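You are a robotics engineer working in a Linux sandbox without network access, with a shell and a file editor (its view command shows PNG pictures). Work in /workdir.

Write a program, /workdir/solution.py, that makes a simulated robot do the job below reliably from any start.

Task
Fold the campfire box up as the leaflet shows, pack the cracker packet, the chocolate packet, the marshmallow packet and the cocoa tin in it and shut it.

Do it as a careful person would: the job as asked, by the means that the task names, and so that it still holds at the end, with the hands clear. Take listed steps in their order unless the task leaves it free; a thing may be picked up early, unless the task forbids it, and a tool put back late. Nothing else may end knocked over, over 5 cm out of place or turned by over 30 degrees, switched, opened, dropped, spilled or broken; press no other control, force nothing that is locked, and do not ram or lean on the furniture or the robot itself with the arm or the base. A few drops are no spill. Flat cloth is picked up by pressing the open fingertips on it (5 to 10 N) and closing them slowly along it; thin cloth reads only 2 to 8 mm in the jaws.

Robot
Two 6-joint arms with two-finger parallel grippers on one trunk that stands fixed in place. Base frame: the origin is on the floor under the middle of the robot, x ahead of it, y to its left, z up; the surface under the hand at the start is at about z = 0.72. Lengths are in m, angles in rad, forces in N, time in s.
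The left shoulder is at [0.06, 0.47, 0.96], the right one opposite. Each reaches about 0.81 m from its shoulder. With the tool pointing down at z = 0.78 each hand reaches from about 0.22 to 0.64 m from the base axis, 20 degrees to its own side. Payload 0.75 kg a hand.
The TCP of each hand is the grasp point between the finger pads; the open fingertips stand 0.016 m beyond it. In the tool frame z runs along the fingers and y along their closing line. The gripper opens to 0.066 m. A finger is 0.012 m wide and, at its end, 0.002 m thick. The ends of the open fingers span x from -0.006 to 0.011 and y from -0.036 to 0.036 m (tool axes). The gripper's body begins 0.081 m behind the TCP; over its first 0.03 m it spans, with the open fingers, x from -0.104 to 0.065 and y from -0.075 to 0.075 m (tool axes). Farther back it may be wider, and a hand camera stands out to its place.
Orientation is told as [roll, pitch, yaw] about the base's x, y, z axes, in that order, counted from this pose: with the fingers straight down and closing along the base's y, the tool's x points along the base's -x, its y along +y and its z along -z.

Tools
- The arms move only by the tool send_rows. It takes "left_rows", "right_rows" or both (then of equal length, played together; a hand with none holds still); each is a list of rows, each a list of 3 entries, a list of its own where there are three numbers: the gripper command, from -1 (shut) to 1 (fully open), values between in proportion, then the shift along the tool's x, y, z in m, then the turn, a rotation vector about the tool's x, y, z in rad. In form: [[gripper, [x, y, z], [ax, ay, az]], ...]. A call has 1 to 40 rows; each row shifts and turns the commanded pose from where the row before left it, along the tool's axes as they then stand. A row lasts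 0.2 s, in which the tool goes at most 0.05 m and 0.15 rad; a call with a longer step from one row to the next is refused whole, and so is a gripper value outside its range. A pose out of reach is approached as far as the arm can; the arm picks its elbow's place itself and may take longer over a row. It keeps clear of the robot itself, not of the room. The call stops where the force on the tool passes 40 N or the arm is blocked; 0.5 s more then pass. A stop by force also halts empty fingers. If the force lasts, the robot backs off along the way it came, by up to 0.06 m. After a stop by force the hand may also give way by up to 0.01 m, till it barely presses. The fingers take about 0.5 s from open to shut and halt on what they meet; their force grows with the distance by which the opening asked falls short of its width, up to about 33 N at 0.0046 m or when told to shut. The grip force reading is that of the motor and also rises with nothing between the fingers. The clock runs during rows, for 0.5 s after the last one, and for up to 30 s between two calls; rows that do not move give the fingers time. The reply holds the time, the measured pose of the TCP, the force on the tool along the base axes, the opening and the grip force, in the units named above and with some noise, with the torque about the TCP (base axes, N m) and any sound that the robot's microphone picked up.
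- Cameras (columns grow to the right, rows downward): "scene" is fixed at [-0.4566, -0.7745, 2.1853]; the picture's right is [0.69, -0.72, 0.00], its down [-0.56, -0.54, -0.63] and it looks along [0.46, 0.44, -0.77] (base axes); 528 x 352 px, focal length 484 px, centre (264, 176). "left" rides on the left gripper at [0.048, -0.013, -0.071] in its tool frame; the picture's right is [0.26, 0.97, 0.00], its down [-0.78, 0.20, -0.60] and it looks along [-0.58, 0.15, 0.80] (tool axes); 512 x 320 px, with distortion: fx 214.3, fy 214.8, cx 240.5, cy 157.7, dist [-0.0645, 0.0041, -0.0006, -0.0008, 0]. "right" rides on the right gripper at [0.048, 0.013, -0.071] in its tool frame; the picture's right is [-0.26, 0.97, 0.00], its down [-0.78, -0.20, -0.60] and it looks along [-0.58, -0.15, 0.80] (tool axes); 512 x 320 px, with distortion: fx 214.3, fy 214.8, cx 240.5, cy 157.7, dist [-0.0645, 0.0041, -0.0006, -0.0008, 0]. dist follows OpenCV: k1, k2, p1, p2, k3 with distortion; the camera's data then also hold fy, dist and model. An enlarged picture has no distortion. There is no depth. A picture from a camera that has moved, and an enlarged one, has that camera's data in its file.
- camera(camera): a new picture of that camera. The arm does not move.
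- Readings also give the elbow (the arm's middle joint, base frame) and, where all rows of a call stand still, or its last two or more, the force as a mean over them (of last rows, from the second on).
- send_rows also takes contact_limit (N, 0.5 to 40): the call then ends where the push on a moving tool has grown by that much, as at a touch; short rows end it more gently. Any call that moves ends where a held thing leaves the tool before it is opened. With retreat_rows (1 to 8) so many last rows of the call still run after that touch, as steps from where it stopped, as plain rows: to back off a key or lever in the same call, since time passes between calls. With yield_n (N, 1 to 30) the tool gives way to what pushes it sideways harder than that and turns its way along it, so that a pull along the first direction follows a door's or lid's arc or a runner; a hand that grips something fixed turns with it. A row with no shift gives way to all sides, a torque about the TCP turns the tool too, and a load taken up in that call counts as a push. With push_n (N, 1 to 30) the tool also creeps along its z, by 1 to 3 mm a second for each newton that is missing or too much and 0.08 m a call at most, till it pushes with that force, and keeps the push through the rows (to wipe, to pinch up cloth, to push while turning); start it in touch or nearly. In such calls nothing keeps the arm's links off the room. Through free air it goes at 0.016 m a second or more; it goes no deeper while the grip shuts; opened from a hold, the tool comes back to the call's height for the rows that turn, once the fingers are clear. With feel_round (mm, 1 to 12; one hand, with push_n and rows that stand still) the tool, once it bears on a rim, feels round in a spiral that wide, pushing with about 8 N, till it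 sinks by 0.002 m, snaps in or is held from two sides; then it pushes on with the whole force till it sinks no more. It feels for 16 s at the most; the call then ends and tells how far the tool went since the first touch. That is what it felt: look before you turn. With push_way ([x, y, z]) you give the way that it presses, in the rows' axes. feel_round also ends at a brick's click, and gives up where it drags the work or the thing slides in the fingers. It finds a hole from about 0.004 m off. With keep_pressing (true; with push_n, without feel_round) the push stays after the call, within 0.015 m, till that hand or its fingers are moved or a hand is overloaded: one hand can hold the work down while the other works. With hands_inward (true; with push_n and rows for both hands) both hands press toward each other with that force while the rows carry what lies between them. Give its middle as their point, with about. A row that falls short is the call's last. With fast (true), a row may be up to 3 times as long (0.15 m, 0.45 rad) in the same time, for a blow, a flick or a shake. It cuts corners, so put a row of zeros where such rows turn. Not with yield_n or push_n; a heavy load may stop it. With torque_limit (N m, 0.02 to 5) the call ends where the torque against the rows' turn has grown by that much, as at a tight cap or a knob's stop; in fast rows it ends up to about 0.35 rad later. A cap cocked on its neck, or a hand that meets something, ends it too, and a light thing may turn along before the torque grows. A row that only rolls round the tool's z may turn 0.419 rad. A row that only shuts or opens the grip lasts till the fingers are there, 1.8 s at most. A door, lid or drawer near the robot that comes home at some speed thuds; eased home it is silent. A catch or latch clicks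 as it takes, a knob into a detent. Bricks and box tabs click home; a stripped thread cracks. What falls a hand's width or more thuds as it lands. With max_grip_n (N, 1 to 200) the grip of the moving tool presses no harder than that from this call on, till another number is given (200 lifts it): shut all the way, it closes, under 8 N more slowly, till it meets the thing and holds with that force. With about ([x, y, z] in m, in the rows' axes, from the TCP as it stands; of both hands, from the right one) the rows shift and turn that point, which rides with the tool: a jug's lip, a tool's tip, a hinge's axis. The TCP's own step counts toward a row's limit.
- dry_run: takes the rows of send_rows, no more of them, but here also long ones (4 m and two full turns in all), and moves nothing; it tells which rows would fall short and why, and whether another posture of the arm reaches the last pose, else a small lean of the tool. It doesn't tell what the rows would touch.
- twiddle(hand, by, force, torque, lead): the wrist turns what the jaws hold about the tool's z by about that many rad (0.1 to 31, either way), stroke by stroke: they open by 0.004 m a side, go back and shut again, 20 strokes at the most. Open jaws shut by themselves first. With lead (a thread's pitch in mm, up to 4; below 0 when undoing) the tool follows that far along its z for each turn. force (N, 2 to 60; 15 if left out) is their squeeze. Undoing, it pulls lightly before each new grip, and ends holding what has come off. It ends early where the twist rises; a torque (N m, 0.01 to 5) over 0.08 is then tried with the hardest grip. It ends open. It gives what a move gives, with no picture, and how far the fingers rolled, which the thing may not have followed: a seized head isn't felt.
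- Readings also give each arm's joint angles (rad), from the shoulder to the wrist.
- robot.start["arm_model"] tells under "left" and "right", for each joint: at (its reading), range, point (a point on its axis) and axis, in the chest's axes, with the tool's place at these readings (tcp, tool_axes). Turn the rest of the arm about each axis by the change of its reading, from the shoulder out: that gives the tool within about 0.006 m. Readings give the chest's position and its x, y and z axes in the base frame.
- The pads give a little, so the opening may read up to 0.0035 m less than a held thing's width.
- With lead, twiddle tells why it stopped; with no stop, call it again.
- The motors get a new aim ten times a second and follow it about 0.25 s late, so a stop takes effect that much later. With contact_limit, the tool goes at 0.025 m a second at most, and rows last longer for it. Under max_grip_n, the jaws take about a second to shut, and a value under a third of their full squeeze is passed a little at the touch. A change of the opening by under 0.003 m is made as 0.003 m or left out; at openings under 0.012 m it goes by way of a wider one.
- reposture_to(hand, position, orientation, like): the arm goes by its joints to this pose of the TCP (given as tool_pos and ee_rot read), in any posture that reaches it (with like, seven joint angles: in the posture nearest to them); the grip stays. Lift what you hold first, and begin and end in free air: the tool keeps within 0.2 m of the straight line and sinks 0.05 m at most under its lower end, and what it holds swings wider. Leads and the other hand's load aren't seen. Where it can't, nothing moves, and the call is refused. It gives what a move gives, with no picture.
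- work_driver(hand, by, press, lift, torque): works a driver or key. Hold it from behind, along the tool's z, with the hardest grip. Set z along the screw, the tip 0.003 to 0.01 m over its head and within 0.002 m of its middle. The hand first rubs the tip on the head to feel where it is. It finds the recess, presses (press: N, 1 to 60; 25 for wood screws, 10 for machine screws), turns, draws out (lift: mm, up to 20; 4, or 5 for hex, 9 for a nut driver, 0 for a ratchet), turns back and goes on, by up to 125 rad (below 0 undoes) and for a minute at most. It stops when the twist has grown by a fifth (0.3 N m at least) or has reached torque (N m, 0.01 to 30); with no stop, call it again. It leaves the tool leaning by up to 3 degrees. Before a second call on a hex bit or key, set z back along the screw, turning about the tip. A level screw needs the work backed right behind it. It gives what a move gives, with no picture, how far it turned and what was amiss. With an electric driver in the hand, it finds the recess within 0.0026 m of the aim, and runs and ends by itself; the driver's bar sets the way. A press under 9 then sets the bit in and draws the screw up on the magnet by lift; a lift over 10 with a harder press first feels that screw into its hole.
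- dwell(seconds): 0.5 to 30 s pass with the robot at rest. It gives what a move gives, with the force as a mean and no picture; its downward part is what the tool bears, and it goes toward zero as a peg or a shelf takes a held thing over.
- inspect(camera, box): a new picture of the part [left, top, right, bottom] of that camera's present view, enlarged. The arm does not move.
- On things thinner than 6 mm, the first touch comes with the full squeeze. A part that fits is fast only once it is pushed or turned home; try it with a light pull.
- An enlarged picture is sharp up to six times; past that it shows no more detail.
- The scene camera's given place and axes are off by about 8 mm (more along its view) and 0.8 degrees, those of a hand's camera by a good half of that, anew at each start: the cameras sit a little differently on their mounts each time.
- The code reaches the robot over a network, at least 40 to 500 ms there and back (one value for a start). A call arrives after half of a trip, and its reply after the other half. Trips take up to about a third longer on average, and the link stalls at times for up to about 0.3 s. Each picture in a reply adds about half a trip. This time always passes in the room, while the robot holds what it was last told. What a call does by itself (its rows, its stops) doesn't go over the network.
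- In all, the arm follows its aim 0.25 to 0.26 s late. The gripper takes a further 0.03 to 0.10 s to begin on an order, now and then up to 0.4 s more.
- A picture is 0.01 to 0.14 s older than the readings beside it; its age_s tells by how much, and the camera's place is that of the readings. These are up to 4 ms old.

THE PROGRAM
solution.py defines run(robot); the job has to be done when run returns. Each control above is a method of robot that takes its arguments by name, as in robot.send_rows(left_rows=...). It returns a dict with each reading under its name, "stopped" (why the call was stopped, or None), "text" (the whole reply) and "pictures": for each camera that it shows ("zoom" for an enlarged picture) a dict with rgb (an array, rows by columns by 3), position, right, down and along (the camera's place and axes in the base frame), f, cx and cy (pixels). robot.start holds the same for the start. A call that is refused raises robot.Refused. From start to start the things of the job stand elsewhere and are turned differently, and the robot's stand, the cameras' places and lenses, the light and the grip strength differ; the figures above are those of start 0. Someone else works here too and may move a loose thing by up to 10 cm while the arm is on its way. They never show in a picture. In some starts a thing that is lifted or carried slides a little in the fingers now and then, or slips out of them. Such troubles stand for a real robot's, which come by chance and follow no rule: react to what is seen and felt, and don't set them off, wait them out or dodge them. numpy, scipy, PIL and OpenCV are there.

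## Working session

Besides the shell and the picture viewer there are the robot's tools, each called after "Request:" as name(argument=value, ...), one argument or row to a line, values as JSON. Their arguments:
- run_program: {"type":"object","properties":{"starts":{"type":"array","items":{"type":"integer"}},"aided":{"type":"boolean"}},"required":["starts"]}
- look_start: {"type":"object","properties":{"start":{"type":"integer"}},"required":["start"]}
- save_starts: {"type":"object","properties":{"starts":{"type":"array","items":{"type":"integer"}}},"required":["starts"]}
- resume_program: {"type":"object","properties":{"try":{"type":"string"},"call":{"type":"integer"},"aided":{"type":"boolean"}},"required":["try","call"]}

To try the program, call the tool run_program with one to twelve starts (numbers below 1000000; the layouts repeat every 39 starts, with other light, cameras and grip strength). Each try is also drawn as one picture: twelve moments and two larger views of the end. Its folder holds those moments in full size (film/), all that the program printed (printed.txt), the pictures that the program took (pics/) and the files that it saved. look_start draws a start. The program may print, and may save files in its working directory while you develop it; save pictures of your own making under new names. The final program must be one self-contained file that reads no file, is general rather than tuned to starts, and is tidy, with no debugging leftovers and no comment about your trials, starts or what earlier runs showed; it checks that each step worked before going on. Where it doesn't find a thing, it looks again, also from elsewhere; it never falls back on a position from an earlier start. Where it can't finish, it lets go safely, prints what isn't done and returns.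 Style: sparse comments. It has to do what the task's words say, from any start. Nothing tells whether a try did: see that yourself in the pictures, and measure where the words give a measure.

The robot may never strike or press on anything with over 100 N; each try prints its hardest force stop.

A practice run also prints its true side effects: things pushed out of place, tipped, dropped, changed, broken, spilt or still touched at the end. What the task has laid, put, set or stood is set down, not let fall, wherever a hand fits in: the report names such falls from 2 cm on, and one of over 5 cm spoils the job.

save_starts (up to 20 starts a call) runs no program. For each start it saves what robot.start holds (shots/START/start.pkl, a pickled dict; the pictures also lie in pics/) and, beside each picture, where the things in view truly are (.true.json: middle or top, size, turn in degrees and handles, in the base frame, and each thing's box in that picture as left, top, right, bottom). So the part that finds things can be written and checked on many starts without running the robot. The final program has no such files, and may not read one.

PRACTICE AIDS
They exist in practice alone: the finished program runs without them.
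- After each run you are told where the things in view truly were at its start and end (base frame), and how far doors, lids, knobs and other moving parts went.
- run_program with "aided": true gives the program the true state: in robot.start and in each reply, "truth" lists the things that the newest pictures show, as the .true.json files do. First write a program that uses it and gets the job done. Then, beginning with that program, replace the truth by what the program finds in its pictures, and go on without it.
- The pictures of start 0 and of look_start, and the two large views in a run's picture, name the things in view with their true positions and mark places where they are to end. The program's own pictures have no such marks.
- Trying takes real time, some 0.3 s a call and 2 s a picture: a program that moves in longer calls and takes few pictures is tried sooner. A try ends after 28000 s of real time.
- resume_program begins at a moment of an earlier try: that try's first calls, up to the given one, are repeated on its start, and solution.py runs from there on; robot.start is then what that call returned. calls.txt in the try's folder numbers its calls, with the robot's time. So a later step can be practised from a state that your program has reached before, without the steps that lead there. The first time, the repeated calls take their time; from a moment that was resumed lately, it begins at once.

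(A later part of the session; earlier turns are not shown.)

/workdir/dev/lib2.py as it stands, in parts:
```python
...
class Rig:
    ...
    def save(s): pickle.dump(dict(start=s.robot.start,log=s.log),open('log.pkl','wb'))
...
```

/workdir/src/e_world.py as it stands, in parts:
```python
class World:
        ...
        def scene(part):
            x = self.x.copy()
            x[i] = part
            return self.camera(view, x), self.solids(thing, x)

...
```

```bash
cd /workdir && dev/o 074_start2 | sed -n '/VIEW 231/,/CHECKPOINT raise_sides/p' | grep -v "BAD" | grep -vE " (seat|move|let_go|travel:[a-z]*|fold) " | cut -c1-135
```

```text
  VIEW 233 scene ok n289 0.98 ls=93 lfe=-3 lbe=-7 | ls=78 b[4 -2 -0]
  VIEW 234 scene ok n289 0.98 ls=93 lfe=-2 lbe=-7 | ls=78 b[4 -2 -0]
  VIEW 236 right ok n95 0.98 ls=79 lfe=-2 lbe=-7 | ls=78 b[3 -4 -0]
#242 grip A[-52.8 3.8] B[2.5 35.7] o63.9 S0 Fz26 ls=96 b[4 -4 -0]  
#244 grip A[-53.0 3.8] B[-2.0 42.2] o63.8 S0 Fz24 ls=100 b[4 -4 -0]  
#246 grip A[-52.7 4.1] B[-7.0 38.8] o57.4 S0 Fz22 ls=106 b[4 -4 -0]  
#248 grip A[-52.4 3.9] B[-13.3 34.0] o49.3 S0 Fz21 ls=116 b[4 -4 -0]  
#250 grip A[-52.0 3.8] B[-20.7 28.0] o39.6 S0 Fz21 ls=128 b[4 -4 -0]  
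#252 grip A[-51.3 4.0] B[-25.8 23.9] o32.3 S3 Fz22 lbe=-9 lfe=-9 ls=139 b[4 -4 -0]  
#253 468 flatten r A[-54.9 4.3 30.1] B[-26.1 21.0] o33.3 S6 F[-1 5 14] T0.50 lbe=-17 lfe=-17 ls=144 b[4 -4 -0]  
#254 469 flatten r A[-58.4 7.0 22.1] B[-27.5 19.5] o33.3 S6 F[1 2 20] T0.70 lbe=-24 lfe=-24 ls=147 b[4 -4 -0]  
#255 470 flatten r A[-59.8 9.4 16.1] B[-27.8 18.6] o33.3 S6 F[1 2 23] T0.72 lbe=-29 lfe=-29 ls=149 b[4 -4 -0]  
#256 471 flatten r A[-60.6 10.0 14.3] B[-28.3 18.2] o33.3 S6 F[2 1 23] T0.74 lbe=-32 lfe=-32 ls=150 b[4 -4 -0]  
  VIEW 261 right ok n87 1.00 ls=94 lfe=-6 lbe=-6 | lbe=-40 lfe=-40 ls=96 b[3 -6 -0]
  VIEW 263 right ok n90 0.99 ls=94 lfe=-6 lbe=-6 | lfe=-40 ls=96 b[3 -3 -0]
#270 grip A[-10.0 2.7] B[50.7 0.1] o60.7 S9 Fz23 lfe=-40 ls=96 b[4 -3 -0]  
#272 grip A[-10.1 2.8] B[50.3 0.3] o60.4 S15 Fz23 lfe=-40 ls=96 b[4 -3 -0]  
#274 grip A[-12.2 3.2] B[44.8 12.7] o57.8 S13 Fz24 lfe=-40 ls=96 rs=14 b[0 -3 -0]  
#276 grip A[-11.9 3.3] B[27.4 15.9] o41.3 S0 Fz27 lbe=-40 lfe=-40 ls=96 rs=3 b[0 -3 -0]  
  VIEW 280 right ok n91 0.99 ls=94 lfe=-6 lbe=-6 rs=4 | lfe=-40 ls=96 rs=3 b[4 -2 0]
#287 grip A[-8.5 2.8] B[50.5 -0.0] o59.1 S2 Fz23 lfe=-40 ls=96 rs=3 b[4 -2 0]  
#289 grip A[-9.0 2.7] B[49.7 0.3] o58.7 S15 Fz22 lfe=-40 ls=96 rs=4 b[4 -2 0]  
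#291 grip A[-11.2 3.2] B[43.8 12.2] o55.8 S15 Fz24 lfe=-40 ls=96 rs=18 b[-0 -2 -1]  
#293 grip A[-11.6 3.3] B[40.4 21.1] o55.0 S12 Fz24 lbe=-40 lfe=-40 ls=96 rs=28 b[-0 -3 -1]  
#295 grip A[-11.6 3.7] B[36.7 28.0] o54.1 S10 Fz26 lbe=-40 lfe=-40 ls=96 rs=37 b[-1 -3 -1]  
#297 grip A[-7.5 4.5] B[31.1 30.5] o46.6 S8 Fz22 lbe=-40 lfe=-40 ls=96 rs=39 b[-5 -3 -1]  
  VIEW 301 right ok n84 0.99 ls=94 lfe=-6 lbe=-6 rs=20 | lfe=-40 ls=96 rs=19 b[3 -1 -0]
#307 grip A[-11.7 2.8] B[46.6 2.7] o58.3 S0 Fz18 lfe=-40 ls=96 rs=19 b[3 -1 -0]  
#309 grip A[-12.2 2.7] B[44.8 2.8] o57.0 S7 Fz19 lfe=-40 ls=96 rs=19 b[2 -1 -0]  
#311 grip A[-12.3 2.6] B[44.7 2.7] o57.0 S7 Fz19 lfe=-40 ls=96 rs=19 b[2 -1 -0]  
#313 grip A[-12.4 2.7] B[44.6 2.8] o57.0 S7 Fz17 lfe=-40 ls=96 rs=19 b[2 -1 -0]  
#315 grip A[-12.7 3.3] B[42.3 12.9] o55.8 S7 Fz18 lfe=-40 ls=96 rs=32 b[2 -2 -0]  
#317 grip A[-12.7 3.5] B[38.6 21.2] o54.3 S7 Fz19 lbe=-40 lfe=-40 ls=96 rs=43 b[2 -2 -0]  
#319 grip A[-9.6 4.0] B[33.9 26.4] o49.0 S5 Fz17 lbe=-40 lfe=-40 ls=95 rs=50 b[-1 -2 -0]  
#321 grip A[-7.3 4.9] B[27.1 32.0] o43.8 S6 Fz15 lbe=-40 lfe=-40 ls=95 rs=58 b[-4 -2 -1]  
  VIEW 325 right ok n78 0.99 ls=94 lfe=-6 lbe=-6 rs=27 | lbe=-40 ls=95 rs=28 b[3 -3 -0]
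#331 grip A[-15.0 2.9] B[45.0 2.4] o60.0 S0 Fz20 lbe=-40 ls=95 rs=28 b[3 -3 -0]  
#333 grip A[-15.4 3.1] B[41.5 2.9] o56.9 S7 Fz17 lbe=-40 ls=95 rs=29 b[3 -3 -0]  
#335 grip A[-15.4 3.1] B[41.3 2.9] o56.7 S7 Fz19 lbe=-40 ls=95 rs=29 b[3 -3 -0]  
#337 grip A[-15.4 3.2] B[41.3 2.9] o56.7 S6 Fz20 lbe=-40 ls=95 rs=29 b[3 -3 -0]  
#339 grip A[-15.3 3.3] B[38.2 12.5] o54.3 S8 Fz18 lbe=-40 ls=95 rs=43 b[3 -3 -0]  
#342 grip A[-14.1 3.6] B[34.0 20.0] o50.8 S6 Fz18 lbe=-40 ls=95 rs=55 b[3 -3 -0]  
#344 grip A[-11.4 3.9] B[30.8 18.6] o44.7 S6 Fz16 lbe=-40 ls=95 rs=57 b[1 -3 -0]  
#346 grip A[-9.9 4.1] B[24.6 22.0] o38.9 S3 Fz17 lbe=-40 ls=95 rs=72 b[-0 -3 -0]  
#348 grip A[-10.4 4.4] B[16.4 25.3] o34.0 S0 Fz18 lbe=-40 ls=95 rs=88 b[-0 -3 -0]  
#350 grip A[-9.8 4.5] B[10.8 20.7] o26.2 S0 Fz18 lbe=-40 ls=95 rs=98 b[-0 -3 -0]  
#352 grip A[-9.5 4.3] B[3.9 14.9] o17.1 S0 Fz17 lbe=-40 lfe=-40 ls=95 rs=109 b[-0 -3 -0]  
#354 grip A[-9.5 4.4] B[-0.1 11.8] o12.0 S0 Fz18 lbe=-40 lfe=-40 ls=95 rs=114 b[-0 -3 -0]  
  VIEW 358 right ok n72 1.00 ls=94 lfe=-6 lbe=-6 rs=61 rfe=-6 rbe=2 | lbe=-40 ls=95 rs=63 b[4 -2 0]
#365 grip A[-37.0 3.5] B[26.9 16.8] o65.3 S0 Fz22 lbe=-40 lfe=-40 ls=95 rs=65 b[5 -2 0]  
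#367 grip A[-36.7 3.7] B[20.2 26.6] o61.3 S0 Fz23 lbe=-40 lfe=-40 ls=95 rs=78 b[5 -2 0]  
#369 grip A[-36.7 4.1] B[14.7 35.8] o60.4 S0 Fz25 lbe=-40 lfe=-40 ls=95 rs=86 b[5 -2 0]  
#371 grip A[-36.3 4.3] B[5.2 36.6] o52.6 S0 Fz20 lbe=-40 lfe=-40 ls=95 rs=98 b[5 -2 0]  
#373 grip A[-35.0 4.2] B[-0.2 31.7] o44.4 S0 Fz22 lbe=-40 lfe=-40 ls=95 rs=108 b[5 -2 0]  
#375 grip A[-35.2 4.5] B[-8.1 25.6] o34.3 S0 Fz18 lbe=-40 lfe=-40 ls=95 rs=119 b[5 -2 0]  
#377 grip A[-34.4 4.5] B[-13.9 20.8] o26.2 S0 Fz18 lbe=-40 lfe=-40 ls=95 rs=132 b[5 -2 0]  
#379 grip A[-32.7 5.1] B[-16.2 18.1] o21.0 S7 Fz16 lbe=-40 lfe=-40 ls=95 rbe=-6 rfe=-6 rs=139 b[5 -2 0]  
  VIEW 383 right ok n56 1.00 ls=92 lfe=-6 lbe=-6 rs=78 rfe=-6 rbe=-6 | lbe=-40 lfe=-40 ls=95 rs=77 b[2 -3 -0]
#384 746 shift r A[-15.2 33.6 0.9] B[14.9 34.0] o30.1 S0 F[-0 1 3] T0.12 lbe=-40 lfe=-40 ls=95 rs=77 b[2 -3 -0]  
#385 748 shift r A[-0.3 32.2 1.1] B[1.6 32.3] o1.9 S31 F[2 -1 3] T-0.13 lbe=-40 lfe=-40 ls=92 rs=77 b[2 -3 -0]  
#386 750 shift r A[-19.8 33.5 1.0] B[-17.7 33.6] o2.1 S19 F[4 -5 3] T-0.01 lbe=-40 lfe=-40 ls=91 rs=77 b[21 -0 2]  
#387 751 withdraw r A[-33.6 77.3 0.8] B[-6.5 77.7] o27.1 S0 F[1 -1 -5] T-0.12 lbe=-40 lfe=-40 ls=91 rs=77 b[21 1 2]  
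  VIEW 388 right ok n48 1.00 ls=92 lfe=-6 lbe=-6 rs=78 rfe=-6 rbe=-6 | lbe=-40 lfe=-40 ls=91 rs=77 b[2 -3 -0]
  VIEW 390 right ok n76 1.00 ls=92 lfe=-6 lbe=-6 rs=77 rfe=-6 | lbe=-40 lfe=-40 ls=91 rs=77 b[2 -8 0]
#396 grip A[-47.2 4.2] B[9.3 34.9] o64.3 S0 Fz24 lbe=-40 lfe=-40 ls=91 rs=88 b[2 -8 0]  
#398 grip A[-47.4 4.4] B[3.2 43.5] o64.0 S0 Fz21 lbe=-40 lfe=-40 ls=91 rs=94 b[2 -8 0]  
#400 grip A[-47.3 4.3] B[-4.8 37.2] o53.7 S0 Fz21 lbe=-40 lfe=-40 ls=91 rs=106 b[2 -8 0]  
#402 grip A[-46.8 4.5] B[-11.4 32.4] o45.1 S0 Fz19 lbe=-40 lfe=-40 ls=91 rs=116 b[2 -8 0]  
#404 grip A[-46.3 4.4] B[-17.7 26.8] o36.3 S0 Fz20 lbe=-40 lfe=-40 ls=91 rs=127 b[2 -8 0]  
#406 grip A[-43.0 5.1] B[-20.8 22.6] o28.3 S0 Fz3 lbe=-40 lfe=-40 ls=91 rbe=-1 rfe=-1 rs=118 b[-12 -7 -2] ERR stopped in row 1 (right h
#407 781 withdraw r[39 4 66] e[1.4 3.9 6.3] F[4 6 -6] o66 lbe=-40 lfe=-40 ls=91 rbe=-1 rfe=-1 rs=78 b[-18 -7 -2]  
  VIEW 411 right ok n76 0.97 ls=92 lfe=-6 lbe=-6 rs=78 rfe=-6 rbe=-6 | lbe=-40 ls=91 rbe=-1 rfe=-1 rs=78 b[4 -1 0]
  VIEW 413 right ok n57 1.00 ls=91 lfe=-6 lbe=-7 rs=78 rfe=-6 rbe=-6 | lbe=-40 lfe=-40 ls=91 rbe=-1 rfe=-1 rs=78 b[3 -2 0]
#414 794 shift r A[-16.6 34.3 1.0] B[13.5 34.8] o30.1 S0 F[-1 1 4] T0.12 lbe=-40 lfe=-40 ls=91 rbe=-1 rfe=-1 rs=78 b[3 -2 0]  
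#415 795 shift r A[-2.1 33.8 1.0] B[-0.2 33.9] o1.9 S31 F[-1 0 6] T0.12 lbe=-40 lfe=-40 ls=91 rbe=-1 rfe=-1 rs=78 b[4 -2 0]  
#416 797 shift r A[-23.5 34.6 0.9] B[-21.4 34.6] o2.1 S19 F[2 -3 3] T-0.02 bw=-1 lbe=-40 lfe=-40 ls=91 rbe=-1 rfe=-1 rs=78 b[25 -0 2]  
#417 799 withdraw r A[-37.3 78.7 0.8] B[-10.3 79.1] o27.1 S0 F[-0 -0 -6] T-0.12 lbe=-40 lfe=-40 ls=91 rbe=-1 rfe=-1 rs=78 b[25 -0 2]  
  VIEW 418 right ok n49 1.00 ls=91 lfe=-6 lbe=-7 rs=78 rfe=-6 rbe=-6 | lbe=-40 lfe=-40 ls=91 rbe=-1 rfe=-1 rs=78 b[2 -1 -0]
  VIEW 420 right ok n77 0.97 ls=91 lfe=-6 lbe=-7 rs=80 rfe=-6 rbe=-4 | lbe=-40 lfe=-40 ls=91 rbe=-1 rfe=-1 rs=78 b[2 -1 -0]
#426 grip A[-52.7 4.2] B[2.2 37.7] o64.3 S0 Fz25 lbe=-40 lfe=-40 ls=91 rbe=-1 rfe=-1 rs=95 b[2 -1 -0]  
#428 grip A[-52.8 4.3] B[-2.0 43.7] o64.3 S0 Fz24 lbe=-40 lfe=-40 ls=91 rbe=-1 rfe=-1 rs=99 b[2 -1 -0]  
#430 grip A[-52.4 4.4] B[-6.9 40.0] o57.8 S0 Fz18 lbe=-40 lfe=-40 ls=91 rbe=-1 rfe=-1 rs=106 b[2 -1 -0]  
#432 grip A[-52.0 4.5] B[-13.3 34.3] o48.9 S0 Fz20 lbe=-40 lfe=-40 ls=91 rbe=-1 rfe=-1 rs=116 b[2 -1 -0]  
#434 grip A[-51.3 4.2] B[-20.2 28.3] o39.3 S0 Fz20 lbe=-40 lfe=-40 ls=91 rbe=-1 rfe=-1 rs=128 b[2 -1 -0]  
#436 grip A[-50.1 4.7] B[-25.2 24.1] o31.6 S2 Fz16 lbe=-40 lfe=-40 ls=91 rbe=-8 rfe=-8 rs=139 b[2 -1 -0]  
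#437 825 flatten r A[-53.5 4.8 30.0] B[-25.5 21.0] o32.4 S5 F[-0 4 15] T0.34 lbe=-40 lfe=-40 ls=91 rbe=-14 rfe=-14 rs=144 b[2 -1 -0]  
#438 827 flatten r A[-55.8 8.1 22.2] B[-25.9 20.3] o32.3 S5 F[-2 5 20] T0.44 lbe=-40 lfe=-40 ls=91 rbe=-18 rfe=-18 rs=145 b[2 -1 -0]  
#439 828 flatten r A[-57.3 10.6 16.1] B[-26.5 19.5] o32.1 S4 F[-2 4 22] T0.44 lbe=-40 lfe=-40 ls=91 rbe=-22 rfe=-21 rs=146 b[2 -1 -0]  
#440 828 flatten r A[-57.9 11.4 14.4] B[-27.0 19.3] o31.9 S4 F[-1 5 21] T0.46 lbe=-40 lfe=-40 ls=91 rbe=-24 rfe=-24 rs=147 b[2 -1 -0]  
  VIEW 445 right ok n66 0.82 ls=91 lfe=-6 lbe=-7 rs=91 rfe=-6 rbe=-6 | lbe=-40 lfe=-40 ls=91 rbe=-40 rfe=-40 rs=96 b[7 -3 1]
CHECKPOINT raise_sides 445
```

```bash
cd /workdir && dev/o 074_start13 | sed -n '/CHECKPOINT make_room/,/CHECKPOINT raise_sides/p' | grep -v "BAD" | awk '/ let_go / && prev !~ / let_go / && prev !~ /flatten/{print prev} /flatten/ && prev !~ /flatten/{print prev} /VIEW|flatten|ERR/{print} {prev=$0}' | cut -c1-135
```

```text
  VIEW 56 right ok n111 0.97  |  b[-1 -3 -1]
#67 grip A[-10.8 3.8] B[36.0 10.8] o47.3 S0 Fz18  b[2 1 0]  
  VIEW 71 right ok n112 0.98  |  b[-0 -2 -1]
#92 grip A[-15.8 5.0] B[23.5 28.6] o45.8 S10 Fz24 ls=33 rfe=1 b[17 1 -2]  
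  VIEW 97 right ok n49 0.98 ls=7 | ls=12 rfe=1 b[2 -3 -2]
  VIEW 99 right ok n55 0.98 ls=8 | ls=12 rfe=1 b[2 -3 -1]
#113 grip A[-4.2 5.3] B[32.7 33.0] o46.1 S5 Fz4 ls=52 rfe=1 b[4 -2 -1] ERR stopped in row 1 (right hand): the held thing left the tool;
  VIEW 118 right ok n53 1.00 ls=25 | ls=27 rfe=1 b[0 -3 -1]
#143 grip A[-10.2 4.9] B[-1.7 11.4] o10.7 S0 Fz20 ls=114 rfe=1 b[4 -1 -1]  
  VIEW 147 right ok n49 1.00 ls=61 lbe=-6 | ls=61 rfe=1 b[-1 -2 -0]
  VIEW 150 right ok n102 0.88 ls=61 | ls=61 b[-3 -3 -0]
  VIEW 155 right ok n69 1.00 ls=62 | ls=62 b[-3 -3 -1]
  VIEW 157 right ok n109 1.00 ls=57 | ls=62 b[-5 -0 -1]
  VIEW 162 right ok n69 1.00 ls=59 | ls=62 b[-5 0 -1]
  VIEW 164 right ok n101 1.00 ls=62 | ls=62 rfe=1 b[-1 -2 -1]
#185 grip A[-36.6 4.7] B[-18.8 18.6] o22.6 S5 Fz23 lbe=-8 lfe=-8 ls=139 rfe=1 b[-0 -1 -1]  
#186 376 flatten r A[-39.7 6.0 29.6] B[-19.8 17.3] o22.9 S7 F[-1 2 16] T0.41 lbe=-13 lfe=-13 ls=143 rfe=1 b[-0 -1 -1]  
#187 377 flatten r A[-41.5 8.3 21.7] B[-20.3 16.8] o22.9 S7 F[2 0 21] T0.40 lbe=-17 lfe=-17 ls=144 rfe=1 b[-0 -1 -1]  
#188 378 flatten r A[-42.6 10.3 15.8] B[-20.6 16.5] o22.9 S6 F[3 -0 22] T0.42 lbe=-20 lfe=-20 ls=146 rfe=1 b[-0 -1 -1]  
#189 379 flatten r A[-42.8 10.7 14.0] B[-20.8 16.2] o22.6 S6 F[1 1 20] T0.44 lbe=-23 lfe=-23 ls=147 rfe=1 b[-0 -1 -1]  
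  VIEW 194 right ok n85 1.00 ls=91 lfe=-6 lbe=-14 | lbe=-14 lfe=-14 ls=89 b[-3 -3 -1]
  VIEW 199 right ok n64 1.00 ls=91 lfe=-6 lbe=-14 | lbe=-14 lfe=-14 ls=89 b[-3 -2 -1]
  VIEW 201 right ok n103 0.97 ls=88 lfe=-6 lbe=-14 | lbe=-14 lfe=-14 ls=89 b[-3 -2 -1]
  VIEW 203 right ok n102 0.98 ls=88 lfe=-6 lbe=-14 | lfe=-14 ls=89 rfe=1 b[-3 -2 -1]
#216 grip A[-11.5 4.1] B[29.6 17.4] o43.2 S0 Fz26 lbe=-14 lfe=-14 ls=89 rfe=1 rs=3 b[-5 -2 -2]  
  VIEW 220 right ok n91 0.98 ls=88 lfe=-6 lbe=-14 rs=3 | lfe=-14 ls=89 rfe=1 rs=3 b[-3 -1 -1]
#237 grip A[-11.2 4.5] B[32.6 33.6] o52.5 S8 Fz25 lbe=-14 lfe=-14 ls=89 rfe=1 rs=43 b[-6 -2 -1]  
  VIEW 241 right ok n84 0.98 ls=88 lfe=-6 lbe=-14 rs=24 | lfe=-14 ls=89 rfe=1 rs=21 b[-3 1 -1]
#272 grip A[-12.2 5.0] B[21.7 31.8] o43.2 S12 Fz20 lbe=-14 lfe=-14 ls=88 rfe=1 rs=60 b[-13 1 -2]  
  VIEW 276 right ok n77 0.99 ls=88 lfe=-6 lbe=-14 rs=33 | lbe=-14 ls=88 rfe=1 rs=31 b[-3 1 -1]
#301 grip A[-11.1 5.1] B[10.8 22.2] o27.8 S1 Fz2 lbe=-14 ls=88 rfe=1 rs=91 b[-10 -0 -2] ERR stopped in row 1 (right hand): the held thi
  VIEW 306 right ok n40 0.98 ls=86 lfe=-6 lbe=-14 rs=49 rfe=-6 rbe=-6 | lbe=-14 lfe=-14 ls=88 rfe=1 rs=47 b[-3 -3 -1]
  VIEW 311 right ok n54 1.00 ls=86 lfe=-6 lbe=-14 rs=48 rfe=-6 rbe=-6 | fw=1 lbe=-14 lfe=-14 ls=89 rs=47 b[-3 -1 -1]
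  VIEW 313 right ok n82 0.99 ls=86 lfe=-6 lbe=-14 rs=44 rfe=-6 | fw=1 lbe=-14 lfe=-14 ls=89 rfe=1 rs=47 b[-1 -0 -0]
#336 grip A[-18.5 5.3] B[-8.3 13.4] o13.0 S5 Fz15 lbe=-14 lfe=-14 ls=89 rbe=-1 rfe=-1 rs=135 b[-0 -0 -0]  
  VIEW 340 right ok n77 1.00 ls=86 lfe=-6 lbe=-14 rs=71 rfe=-6 | lbe=-14 lfe=-14 ls=89 rbe=-1 rfe=-1 rs=74 b[1 -1 -0]
#359 grip A[-37.8 5.4] B[-18.2 20.8] o24.9 S6 Fz17 lbe=-14 lfe=-14 ls=89 rbe=-8 rfe=-8 rs=141 b[2 0 -0]  
#360 709 flatten r A[-40.0 7.5 30.2] B[-19.2 19.6] o24.1 S6 F[3 -0 15] T0.28 lbe=-14 lfe=-14 ls=89 rbe=-16 rfe=-16 rs=144 b[2 -1 -0]  
#361 710 flatten r A[-41.7 10.1 22.4] B[-19.7 19.2] o23.8 S7 F[1 2 19] T0.40 lbe=-14 lfe=-14 ls=89 rbe=-19 rfe=-19 rs=145 b[1 -1 -0]  
#362 712 flatten r A[-42.7 12.3 16.4] B[-20.2 18.9] o23.5 S5 F[0 3 20] T0.42 lbe=-14 lfe=-14 ls=89 rbe=-22 rfe=-22 rs=146 b[1 -1 -0]  
#363 712 flatten r A[-43.0 12.5 14.3] B[-20.3 18.3] o23.5 S4 F[0 4 21] T0.46 lbe=-14 lfe=-14 ls=89 rbe=-24 rfe=-24 rs=147 b[1 -1 -0]  
  VIEW 368 right ok n75 0.89 ls=86 lfe=-6 lbe=-14 rs=94 rfe=-6 rbe=-9 | lbe=-14 lfe=-14 ls=89 rbe=-36 rfe=-36 rs=95 b[-2 -1 -1]
```

```bash
cd /workdir && dev/o 074_start13 | sed -n '/CHECKPOINT tuck_ears/,/VIEW 486/p' | sed -E 's/ (lbe|rbe|ls|rs)=[-0-9]+//g' | cut -c1-150; dev/o 074_start3 | sed -n '/VIEW 22[0-9]/,$p' | grep -v "^ *File\|^    " | cut -c1-260 | tail -22; dev/o 074_start9 | sed -n '/CHECKPOINT make_room/,/VIEW 102/p' | cut -c1-150; ls runs/074_start9/pics | sed -n 15,40p | tr '\n' ' '
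```

```text
CHECKPOINT tuck_ears 421
#422 928 travel:park l[-116 584 210] e[-0.5 0.8 -0.3] F[5 2 1] o0  b[-1 -2 -1]  
#423 932 travel:fold r[-2 -159 31] e[-2.3 2.1 -0.4] F[0 1 1] o66 lfe=83 rfe=90 b[-1 -2 -1]  
  VIEW 424 right ok n41 1.00 lfe=85 rfe=90 | lfe=83 rfe=90 b[-0 -1 -1]
#425 934 fold r[-2 -160 29] e[-2.2 1.7 -2.5] F[5 4 -3] o66 lfe=83 rfe=90 b[-0 -1 -1]  
#426 935 seat r A[-8.5 8.9 -3.5] B[56.9 4.9] o65.5 S0 F[-1 -1 3] T0.17 lfe=83 rfe=90 b[-0 -1 -1]  
#427 936 seat r A[-8.4 4.8 -3.5] B[57.3 0.7] o65.8 S1 F[-0 1 9] T0.44 lfe=83 rfe=90 b[-0 -1 -1]  
#428 938 seat r A[-7.5 4.3 -3.4] B[57.4 0.5] o65.0 S0 F[-2 1 31] T1.13 lfe=83 rfe=90 b[-0 -1 -1]  
#429 939 seat r A[-7.5 3.6 -2.5] B[57.4 0.7] o65.0 S0 F[3 3 25] T0.50 lfe=83 rfe=90 b[-0 -1 -1]  
#430 940 move r A[-7.6 3.4 -2.2] B[57.3 0.9] o65.0 S0 F[6 6 24] T-0.51 lfe=83 rfe=90 b[-0 -1 -1]  
#431 grip A[-6.3 3.3] B[54.2 1.0] o60.6 S10 Fz25 lfe=83 rfe=90 b[0 -2 -1]  
#432 943 move r A[-6.3 3.3 -2.1] B[54.2 1.1] o60.6 S10 F[5 3 26] T-0.67 lfe=83 rfe=90 b[0 -2 -1]  
#433 grip A[-6.4 3.3] B[54.1 1.0] o60.6 S13 Fz26 lfe=83 rfe=90 b[0 -2 -1]  
#434 950 move r A[-9.6 3.9 9.2] B[49.6 13.5] o60.0 S12 F[14 7 24] T-1.01 iw=7 lfe=83 rfe=90 wt=7 b[1 1 -1]  
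#435 grip A[-9.7 3.9] B[49.5 13.5] o60.0 S13 Fz23 iw=7 lfe=83 rfe=90 wt=7 b[1 1 -1]  
#436 953 move r A[-9.9 4.4 18.3] B[46.3 23.0] o59.2 S12 F[15 7 24] T-0.99 iw=13 lfe=83 rfe=90 wt=12 b[1 1 -1]  
#437 grip A[-10.3 4.1] B[45.6 22.6] o58.9 S12 Fz24 iw=13 lfe=83 rfe=90 wt=12 b[1 2 -1]  
#438 960 move r A[-11.0 4.4 25.8] B[41.5 29.8] o58.3 S9 F[14 6 26] T-0.88 iw=20 lfe=83 rfe=90 wt=14 b[1 2 -1]  
#439 grip A[-11.2 4.4] B[40.9 29.8] o58.0 S9 Fz26 iw=21 lfe=83 rfe=90 wt=14 b[1 3 -1]  
#440 968 move r A[-11.6 4.7 32.6] B[36.5 35.4] o57.1 S9 F[14 6 26] T-0.79 iw=30 lfe=83 rfe=90 wt=14 b[1 3 -1]  
#441 grip A[-11.8 4.7] B[35.9 35.5] o56.8 S9 Fz25 iw=34 lfe=83 rfe=90 wt=10 b[1 3 -1]  
#442 976 let_go r A[-12.3 4.0 13.7] B[50.8 19.4] o65.0 S0 F[-2 -2 10] T-0.18 iw=14 lfe=83 rfe=90 b[1 4 -1]  
#443 978 let_go r A[-9.9 24.8 13.9] B[54.3 40.7] o66.1 S0 F[-5 -6 -4] T-0.00 iw=14 lfe=83 rfe=90 b[1 4 -1]  
#444 980 travel:fold r[-0 -158 64] e[-0.2 0.5 0.3] F[1 1 2] o66 iw=14 lfe=83 rfe=90 b[1 4 -1]  
  VIEW 445 right ok n40 1.00 top=11 lfe=85 rfe=90 | iw=14 lfe=83 rfe=90 b[1 -1 -1]
#446 986 travel:park r A[402.1 209.5 -0.1] B[467.8 209.4] o66.1 S0 F[-1 0 -4] T0.11 iw=14 b[1 -1 -1]  
#447 993 travel:hold l[0 29 16] e[0.1 -1.1 1.6] F[-4 4 3] o0 lfe=83 rfe=90 b[1 -1 -1]  
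#448 994 hold l[-0 31 6] e[-0.1 0.6 1.9] F[-7 8 26] o0 lfe=83 rfe=90 b[2 -1 -1]  
#449 1000 travel:roll_in r A[69.5 50.2 -43.9] B[117.2 4.3] o66.1 S0 F[2 3 4] T-0.12 iw=14 lfe=83 rfe=90 b[2 -1 -1]  
  VIEW 450 right ok n53 1.00 top=14 lfe=85 rfe=90 | iw=14 lfe=83 rfe=90 b[2 -1 -1]
#451 1001 trace r A[70.7 48.7 -43.8] B[118.4 2.9] o66.1 S0 F[-2 -5 -3] T-0.15 iw=14 lfe=83 rfe=90 b[2 -1 -1]  
#452 1002 trace r A[58.2 50.2 -44.0] B[105.8 4.3] o66.1 S0 F[3 4 3] T-0.13 iw=14 lfe=83 rfe=90 b[2 -1 -1]  
#453 1003 trace r A[49.4 48.9 -44.0] B[97.0 3.0] o66.1 S0 F[3 5 4] T-0.12 iw=14 lfe=83 rfe=90 b[2 -1 -1]  
#454 1004 trace r A[38.3 57.1 -43.7] B[86.1 11.4] o66.1 S0 F[1 0 -6] T-0.22 fw=4 iw=17 lfe=83 rfe=90 wt=2 b[2 -2 -1]  
#455 1006 trace r A[32.1 73.6 -43.5] B[80.0 28.0] o66.1 S0 F[1 -0 -7] T-0.07 fw=12 iw=20 lfe=83 rfe=90 wt=5 b[2 -2 -1]  
#456 1007 trace r A[23.5 91.4 -43.6] B[71.4 45.8] o66.1 S0 F[3 0 -7] T-0.22 fw=23 iw=22 lfe=83 rfe=90 wt=6 b[2 -2 -1]  
#457 1008 trace r A[10.6 108.8 -43.5] B[58.5 63.3] o66.1 S0 F[1 -1 -8] T-0.22 fw=37 iw=22 lfe=83 rfe=90 wt=6 b[2 -2 -1]  
#458 1010 trace r A[-7.4 121.8 -43.6] B[40.4 76.2] o66.1 S0 F[2 1 -4] T-0.08 fw=52 iw=23 lfe=85 rfe=90 wt=7 b[2 -2 -1]  
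#459 1011 trace r A[-26.0 130.1 -43.8] B[21.7 84.4] o66.1 S0 F[6 6 2] T-0.08 fw=66 iw=23 lfe=86 rfe=90 wt=7 b[2 -2 -1]  
#460 1012 trace r A[-43.1 132.3 -43.9] B[4.5 86.5] o66.1 S0 F[6 5 2] T-0.11 fw=77 iw=23 lfe=88 rfe=90 wt=7 b[2 -2 -1]  
#461 1016 roll_in r A[110.2 54.3 -43.1] B[129.2 36.4] o26.1 S0 F[2 4 3] T-0.12 fw=36 iw=16 lfe=83 rfe=90 wt=1 b[2 -2 -1]  
#462 1018 trace r A[75.8 46.7 -42.9] B[90.5 33.1] o20.0 S0 F[2 4 4] T-0.10 fw=36 iw=16 lfe=83 rfe=90 wt=1 b[2 -2 -1]  
#463 1019 trace r A[60.4 65.1 -42.7] B[75.1 51.6] o20.0 S0 F[1 1 -4] T-0.23 fw=44 iw=16 lfe=83 rfe=90 wt=1 b[2 -2 -1]  
#464 1020 trace r A[43.5 77.1 -42.5] B[58.3 63.6] o20.0 S0 F[1 -0 -5] T-0.21 fw=56 iw=16 lfe=84 rfe=90 wt=2 b[2 -2 -1]  
#465 1022 trace r A[24.0 86.5 -42.6] B[38.5 73.2] o19.7 S0 F[2 -1 -6] T-0.22 fw=69 iw=17 lfe=86 rfe=90 wt=3 b[2 -2 -1]  
#466 1023 trace r A[-0.3 92.5 -39.9] B[15.0 79.7] o20.0 S0 F[6 5 3] T-0.12 fw=82 iw=20 lfe=88 rfe=90 wt=5 b[2 -2 -1]  
#467 1024 trace r A[-15.7 91.8 -35.2] B[12.7 71.7] o34.8 S0 F[6 4 3] T-0.11 fw=90 iw=22 lfe=90 rfe=90 wt=6 b[2 -2 -1]  
#468 1025 trace r A[-28.7 85.5 -30.8] B[12.6 60.8] o48.1 S0 F[5 3 6] T-0.18 fw=90 iw=34 lfe=91 rfe=90 wt=14 b[2 -2 -1]  
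#469 1026 trace r A[-35.9 75.1 -26.1] B[11.3 52.0] o52.5 S1 F[4 4 7] T-0.25 fw=90 iw=50 lfe=91 rfe=90 wt=15 b[2 -2 -1]  
#470 1027 trace r A[-39.5 63.1 -21.0] B[12.8 43.0] o56.0 S1 F[4 3 6] T-0.23 fw=90 iw=69 lfe=90 rfe=90 wt=16 b[2 -2 -1]  
#471 1029 trace r A[-36.4 52.7 -15.6] B[14.7 38.4] o53.1 S1 F[5 4 5] T-0.27 fw=87 iw=88 lfe=89 rfe=90 wt=15 b[2 -2 -1]  
#472 1030 trace r A[-36.0 45.1 -10.6] B[8.5 36.7] o45.2 S0 F[6 3 5] T-0.27 fw=88 iw=100 lfe=89 rfe=90 wt=15 b[2 -2 -1]  
#473 1031 trace r A[-34.1 37.0 -5.5] B[3.1 33.4] o37.4 S0 F[6 4 5] T-0.31 fw=88 iw=112 lfe=89 rfe=90 wt=14 b[2 -2 -1]  
#474 1032 trace r A[-29.8 31.2 -0.2] B[3.8 31.1] o33.6 S0 F[6 4 5] T-0.13 fw=90 iw=123 lfe=90 rfe=90 wt=13 b[3 -2 -1]  
#475 1034 trace r A[-25.8 26.8 -0.4] B[1.5 26.6] o27.3 S6 F[3 2 14] T0.17 fw=90 iw=127 lfe=90 rfe=90 wt=18 b[3 -2 -1]  
#476 1035 trace r A[-20.8 16.4 -0.6] B[1.8 16.2] o22.6 S4 F[1 -1 10] T0.11 fw=90 iw=125 lfe=90 rfe=90 wt=34 b[3 -2 -1]  
#477 1036 trace r A[-15.3 14.0 -0.6] B[1.5 13.8] o16.8 S3 F[-5 -5 1] T-0.05 fw=90 iw=123 lfe=90 rfe=90 wt=44 b[3 -2 -1]  
#478 1038 roll_in r A[-26.7 20.0 -0.1] B[1.7 20.0] o28.4 S2 F[8 8 2] T-0.35 fw=89 iw=119 lfe=90 rfe=90 wt=32 b[3 -2 -1]  
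#479 1039 roll_in r A[-27.1 9.4 -0.0] B[1.6 9.4] o28.7 S3 F[7 5 6] T0.06 fw=90 iw=121 lfe=90 rfe=90 wt=32 b[3 -2 -1]  
#480 grip A[-8.6 6.6] B[-0.2 6.7] o8.4 S32 Fz12 fw=91 iw=124 lfe=90 rfe=90 wt=55 b[4 -1 -1]  
#481 1042 roll_in r A[-8.2 6.3 0.1] B[-0.1 6.4] o8.1 S31 F[-11 -9 -6] T0.56 fw=91 iw=122 lfe=90 rfe=90 wt=58 b[4 -1 -1]  
#482 1045 roll_in r A[-21.3 85.0 0.1] B[12.9 85.1] o34.2 S0 F[-1 -1 -4] T-0.15 fw=52 iw=72 lfe=86 rfe=90 wt=28 b[4 -1 -1]  
#483 1047 lift_off l[3 31 26] e[0.4 1.3 -0.5] F[5 -5 -6] o0 fw=52 iw=72 lfe=86 rfe=90 wt=28 b[4 -1 -1]  
#484 1053 travel:park l[-109 581 210] e[-0.2 0.7 -0.2] F[6 2 1] o0 fw=52 iw=72 lfe=86 rfe=90 wt=28 b[4 -1 -1]  
#485 1059 travel:latch r[-0 -82 67] e[-0.3 -0.1 -1.0] F[0 -0 3] o0 fw=48 iw=81 lfe=85 rfe=90 wt=28 b[4 -2 -1]  
  VIEW 486 right BAD n16 0.24 front=90 top=80 inner=100 lfe=85 rfe=90 | fw=48 iw=81 lfe=85 rfe=90 wt=28 b[4 -2 -1]
#224 395 travel:fold r[81 54 64] e[0.7 -1.3 -1.1] F[0 1 2] o66 rs=69 b[1 4 1]  
  VIEW 225 right ok n92 1.00 rs=70 rbe=-6 | rs=69 b[2 4 1]
#226 404 travel:park r[-124 664 213] e[0.2 0.8 2.6] F[-6 -1 -1] o66  b[2 4 1]  
#227 411 travel:shift l A[11.9 75.9 -20.0] B[40.2 65.6] o30.1 S0 F[0 1 2] T0.02 rs=69 b[2 4 1]  
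  VIEW 228 left ok n122 1.00 rs=94 rbe=-2 | rs=69 b[2 3 0]
#229 415 shift l A[-15.7 36.2 0.8] B[14.4 36.6] o30.1 S0 F[-2 -1 3] T0.17 rs=62 b[2 3 0]  
#230 416 shift l A[-0.1 34.8 1.0] B[-0.1 34.8] o0.0 S17 F[-0 -1 1] T-0.05 rs=62 b[2 3 0]  
#231 418 shift l A[44.7 34.4 1.3] B[44.7 34.4] o0.0 S15 F[1 1 3] T0.08 rs=53 b[27 3 4]  
#232 420 withdraw l A[32.6 78.0 1.4] B[56.9 78.6] o25.1 S0 F[0 -0 -4] T-0.21 rs=54 b[43 2 7]  
  VIEW 233 left BAD n31 0.41 rs=94 rbe=-2 | rs=54 b[-2 9 -7]
  VIEW 233 left BAD n34 0.49 rs=94 rbe=-2 | rs=54 b[-2 9 -7]
  VIEW 233 left BAD n35 0.51 rs=94 rbe=-2 | rs=54 b[-2 9 -7]
#234 428 travel:park l A[-116.8 206.6 0.4] B[-109.3 206.7] o25.1 S0 F[-9 2 -1] T0.17  b[-2 9 -7]  
  VIEW 235 scene ok n248 0.99 rs=94 rbe=-3 |  b[4 3 1]
  VIEW 236 scene ok n249 0.98 rs=94 rbe=-3 |  b[4 3 1]
#237 436 travel:shift l A[-19.4 74.8 3.7] B[10.4 76.8] o29.9 S0 F[7 5 2] T-0.24 rs=54 b[4 3 1]  
  VIEW 238 left ok n51 0.98 rs=58 rbe=-3 | rs=54 b[2 3 0]
#239 440 shift l A[2.3 37.7 -25.7] B[29.2 24.7] o29.9 S0 F[4 3 3] T0.01 rs=54 b[2 3 0]  
#240 442 shift l A[10.8 32.9 -25.8] B[12.9 31.9] o2.3 S16 F[3 3 6] T-0.19 rs=62 b[-2 4 -1]  
#241 444 shift l A[39.5 35.4 -26.2] B[41.3 34.5] o2.1 S16 F[3 6 1] T-0.03 rs=64 b[31 -7 12] ERR out of reach ["left hand out of reach, approached as far as the arm can: row 6 (row 6: the arm would mee
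Traceback (most recent call last):
S.Stopped: out of reach
CHECKPOINT make_room 94
#95 181 travel:park l[-297 249 230] e[-0.0 0.7 0.2] F[1 -5 2] o49  b[5 -1 -0]  
#96 186 travel:fold r[-115 -56 31] e[-2.6 -1.0 0.0] F[0 1 3] o66  b[5 -1 -0]  
  VIEW 97 right BAD n0 0.00  |  b[5 -1 -0]
  VIEW 97 right BAD n0 0.00  |  b[5 -1 -0]
  VIEW 97 right BAD n0 0.00  |  b[5 -1 -0]
#98 192 travel:park r[-123 -547 212] e[-0.2 -1.3 2.1] F[6 -2 0] o66  b[5 -1 -0]  
  VIEW 99 scene ok n187 0.98  |  b[5 -1 0]
  VIEW 100 scene ok n193 0.97  |  b[5 -1 0]
#101 200 travel:fold r[-112 -54 31] e[0.3 1.4 0.2] F[1 1 2] o66  b[5 -1 0]  
  VIEW 102 right BAD n0 0.00  |  b[5 -1 0]
019_left.json 019_left.png 021_left.json 021_left.png 024_left.json 024_left.png 026_left.json 026_left.png 031_right.json 031_right.png 034_right.json 034_right.png 037_right.json 037_right.png 039_right.json 039_right.png 042_right.json 042_right.png 044_right.json 044_right.png 047_zoom.json 047_zoom.png 048_zoom.json 048_zoom.png 051_right.json 051_right.png 
```

```bash
cd /workdir && dev/o 074_start3 | grep "#241" | cut -c1-400; grep -h "#241" runs/074_start3/out.txt | cut -c150-420; ls runs/074_start9/pics | grep png | sed -n 30,48p | tr '\n' ' '; cat dev/mont.py; ls runs/074_start9/ov | head -50 | tr '\n' ' '
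```

```text
#241 444 shift l A[39.5 35.4 -26.2] B[41.3 34.5] o2.1 S16 F[3 6 1] T-0.03 rs=64 b[31 -7 12] ERR out of reach ["left hand out of reach, approached as far as the arm can: row 6 (row 6: the arm would mee
far as the arm can: row 6 (row 6: the arm would meet the robot's body; s"]
124_zoom.png 125_zoom.png 127_right.png 130_zoom.png 131_zoom.png 133_right.png 136_zoom.png 137_zoom.png 139_right.png 142_zoom.png 143_zoom.png 145_right.png 148_zoom.png 149_zoom.png 151_right.png 154_zoom.png 155_zoom.png 157_right.png 159_zoom.png #!/usr/bin/env python3
import sys,glob,os
from PIL import Image, ImageDraw
a=sys.argv[1:]
runs=sorted(glob.glob('/workdir/runs/*'),key=lambda p:int(os.path.basename(p).split('_')[0]))
d='/workdir/runs/%03d_start%s'%(int(a[0].split('_')[0]),a[0].split('_')[1]) if '_' in a[0] else runs[-1] if a[0]=='-' else [r for r in runs if int(os.path.basename(r).split('_')[0])==int(a[0])][0]
pat=a[1] if len(a)>1 else 'pics/*.png'
cols=int(a[2]) if len(a)>2 else 3
fs=[]
for p in pat.split(','): fs+=sorted(glob.glob(d+'/'+p))
fs=[f for f in fs if not os.path.basename(f).startswith('000_')]
if len(a)>3: fs=eval('fs['+a[3]+']')
sc=float(a[4]) if len(a)>4 else 1
ims=[Image.open(f).convert('RGB') for f in fs]
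ims=[m.resize((int(m.width*sc),int(m.height*sc))) for m in ims]
w=max(m.width for m in ims);h=max(m.height for m in ims)
W=Image.new('RGB',(w*cols,h*((len(ims)+cols-1)//cols)))
for i,m in enumerate(ims):
    ImageDraw.Draw(m).text((3,3),os.path.basename(fs[i]),fill=(255,255,0))
    W.paste(m,(w*(i%cols),h*(i//cols)))
W.save('/tmp/m.png'); print(d,len(fs),W.size)
007_box.png 008_box.png 010_box.png 012_box.png 014_box.png 016_box.png 018_box.png 020_cocoa.png 020_marshmallow.png 023_box.png 025_box.png 027_box.png 029_box.png 031_box.png 033_chocolate.png 033_cracker.png 035_box.png 038_cracker.png 040_cracker.png 054_cracker.png 056_chocolate.png 060_chocolate.png 074_chocolate.png 078_cocoa.png 080_cocoa.png 094_cocoa.png 097_box.png 099_box.png 100_box.png 102_box.png 104_box.png 105_box.png 107_box.png 109_box.png 110_box.png 112_box.png 114_box.png 115_box.png 117_box.png 119_box.png 120_box.png 122_box.png 124_box.png 125_box.png 127_box.png 129_box.png 130_box.png 132_box.png 134_box.png 135_box.png 
```

```bash
cd /workdir && python3 dev/mont.py 74_9 'pics/127_right.png,pics/125_zoom.png' 2 ':' 1
```

```text
/workdir/runs/074_start9 2 (1056, 352)
```

View /tmp/m.png

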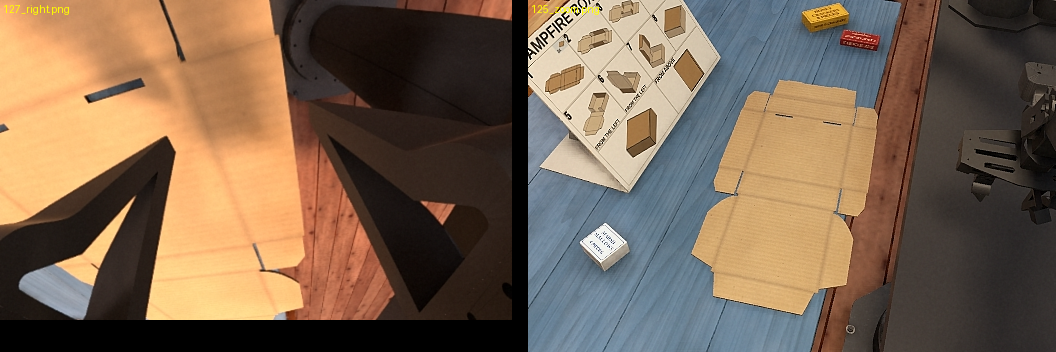

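```bash
cd /workdir && python3 - <<'EOF'
from PIL import Image
import glob
W=Image.new('RGB',(176*8,117*5))
for n in range(39):
    f=glob.glob(f'shots/{n}/pics/*scene.png')[0]
    W.paste(Image.open(f).convert('RGB').resize((176,117)),(176*(n%8),117*(n//8)))
W.save('/tmp/m.png')
EOF
```

```text
(no output)
```

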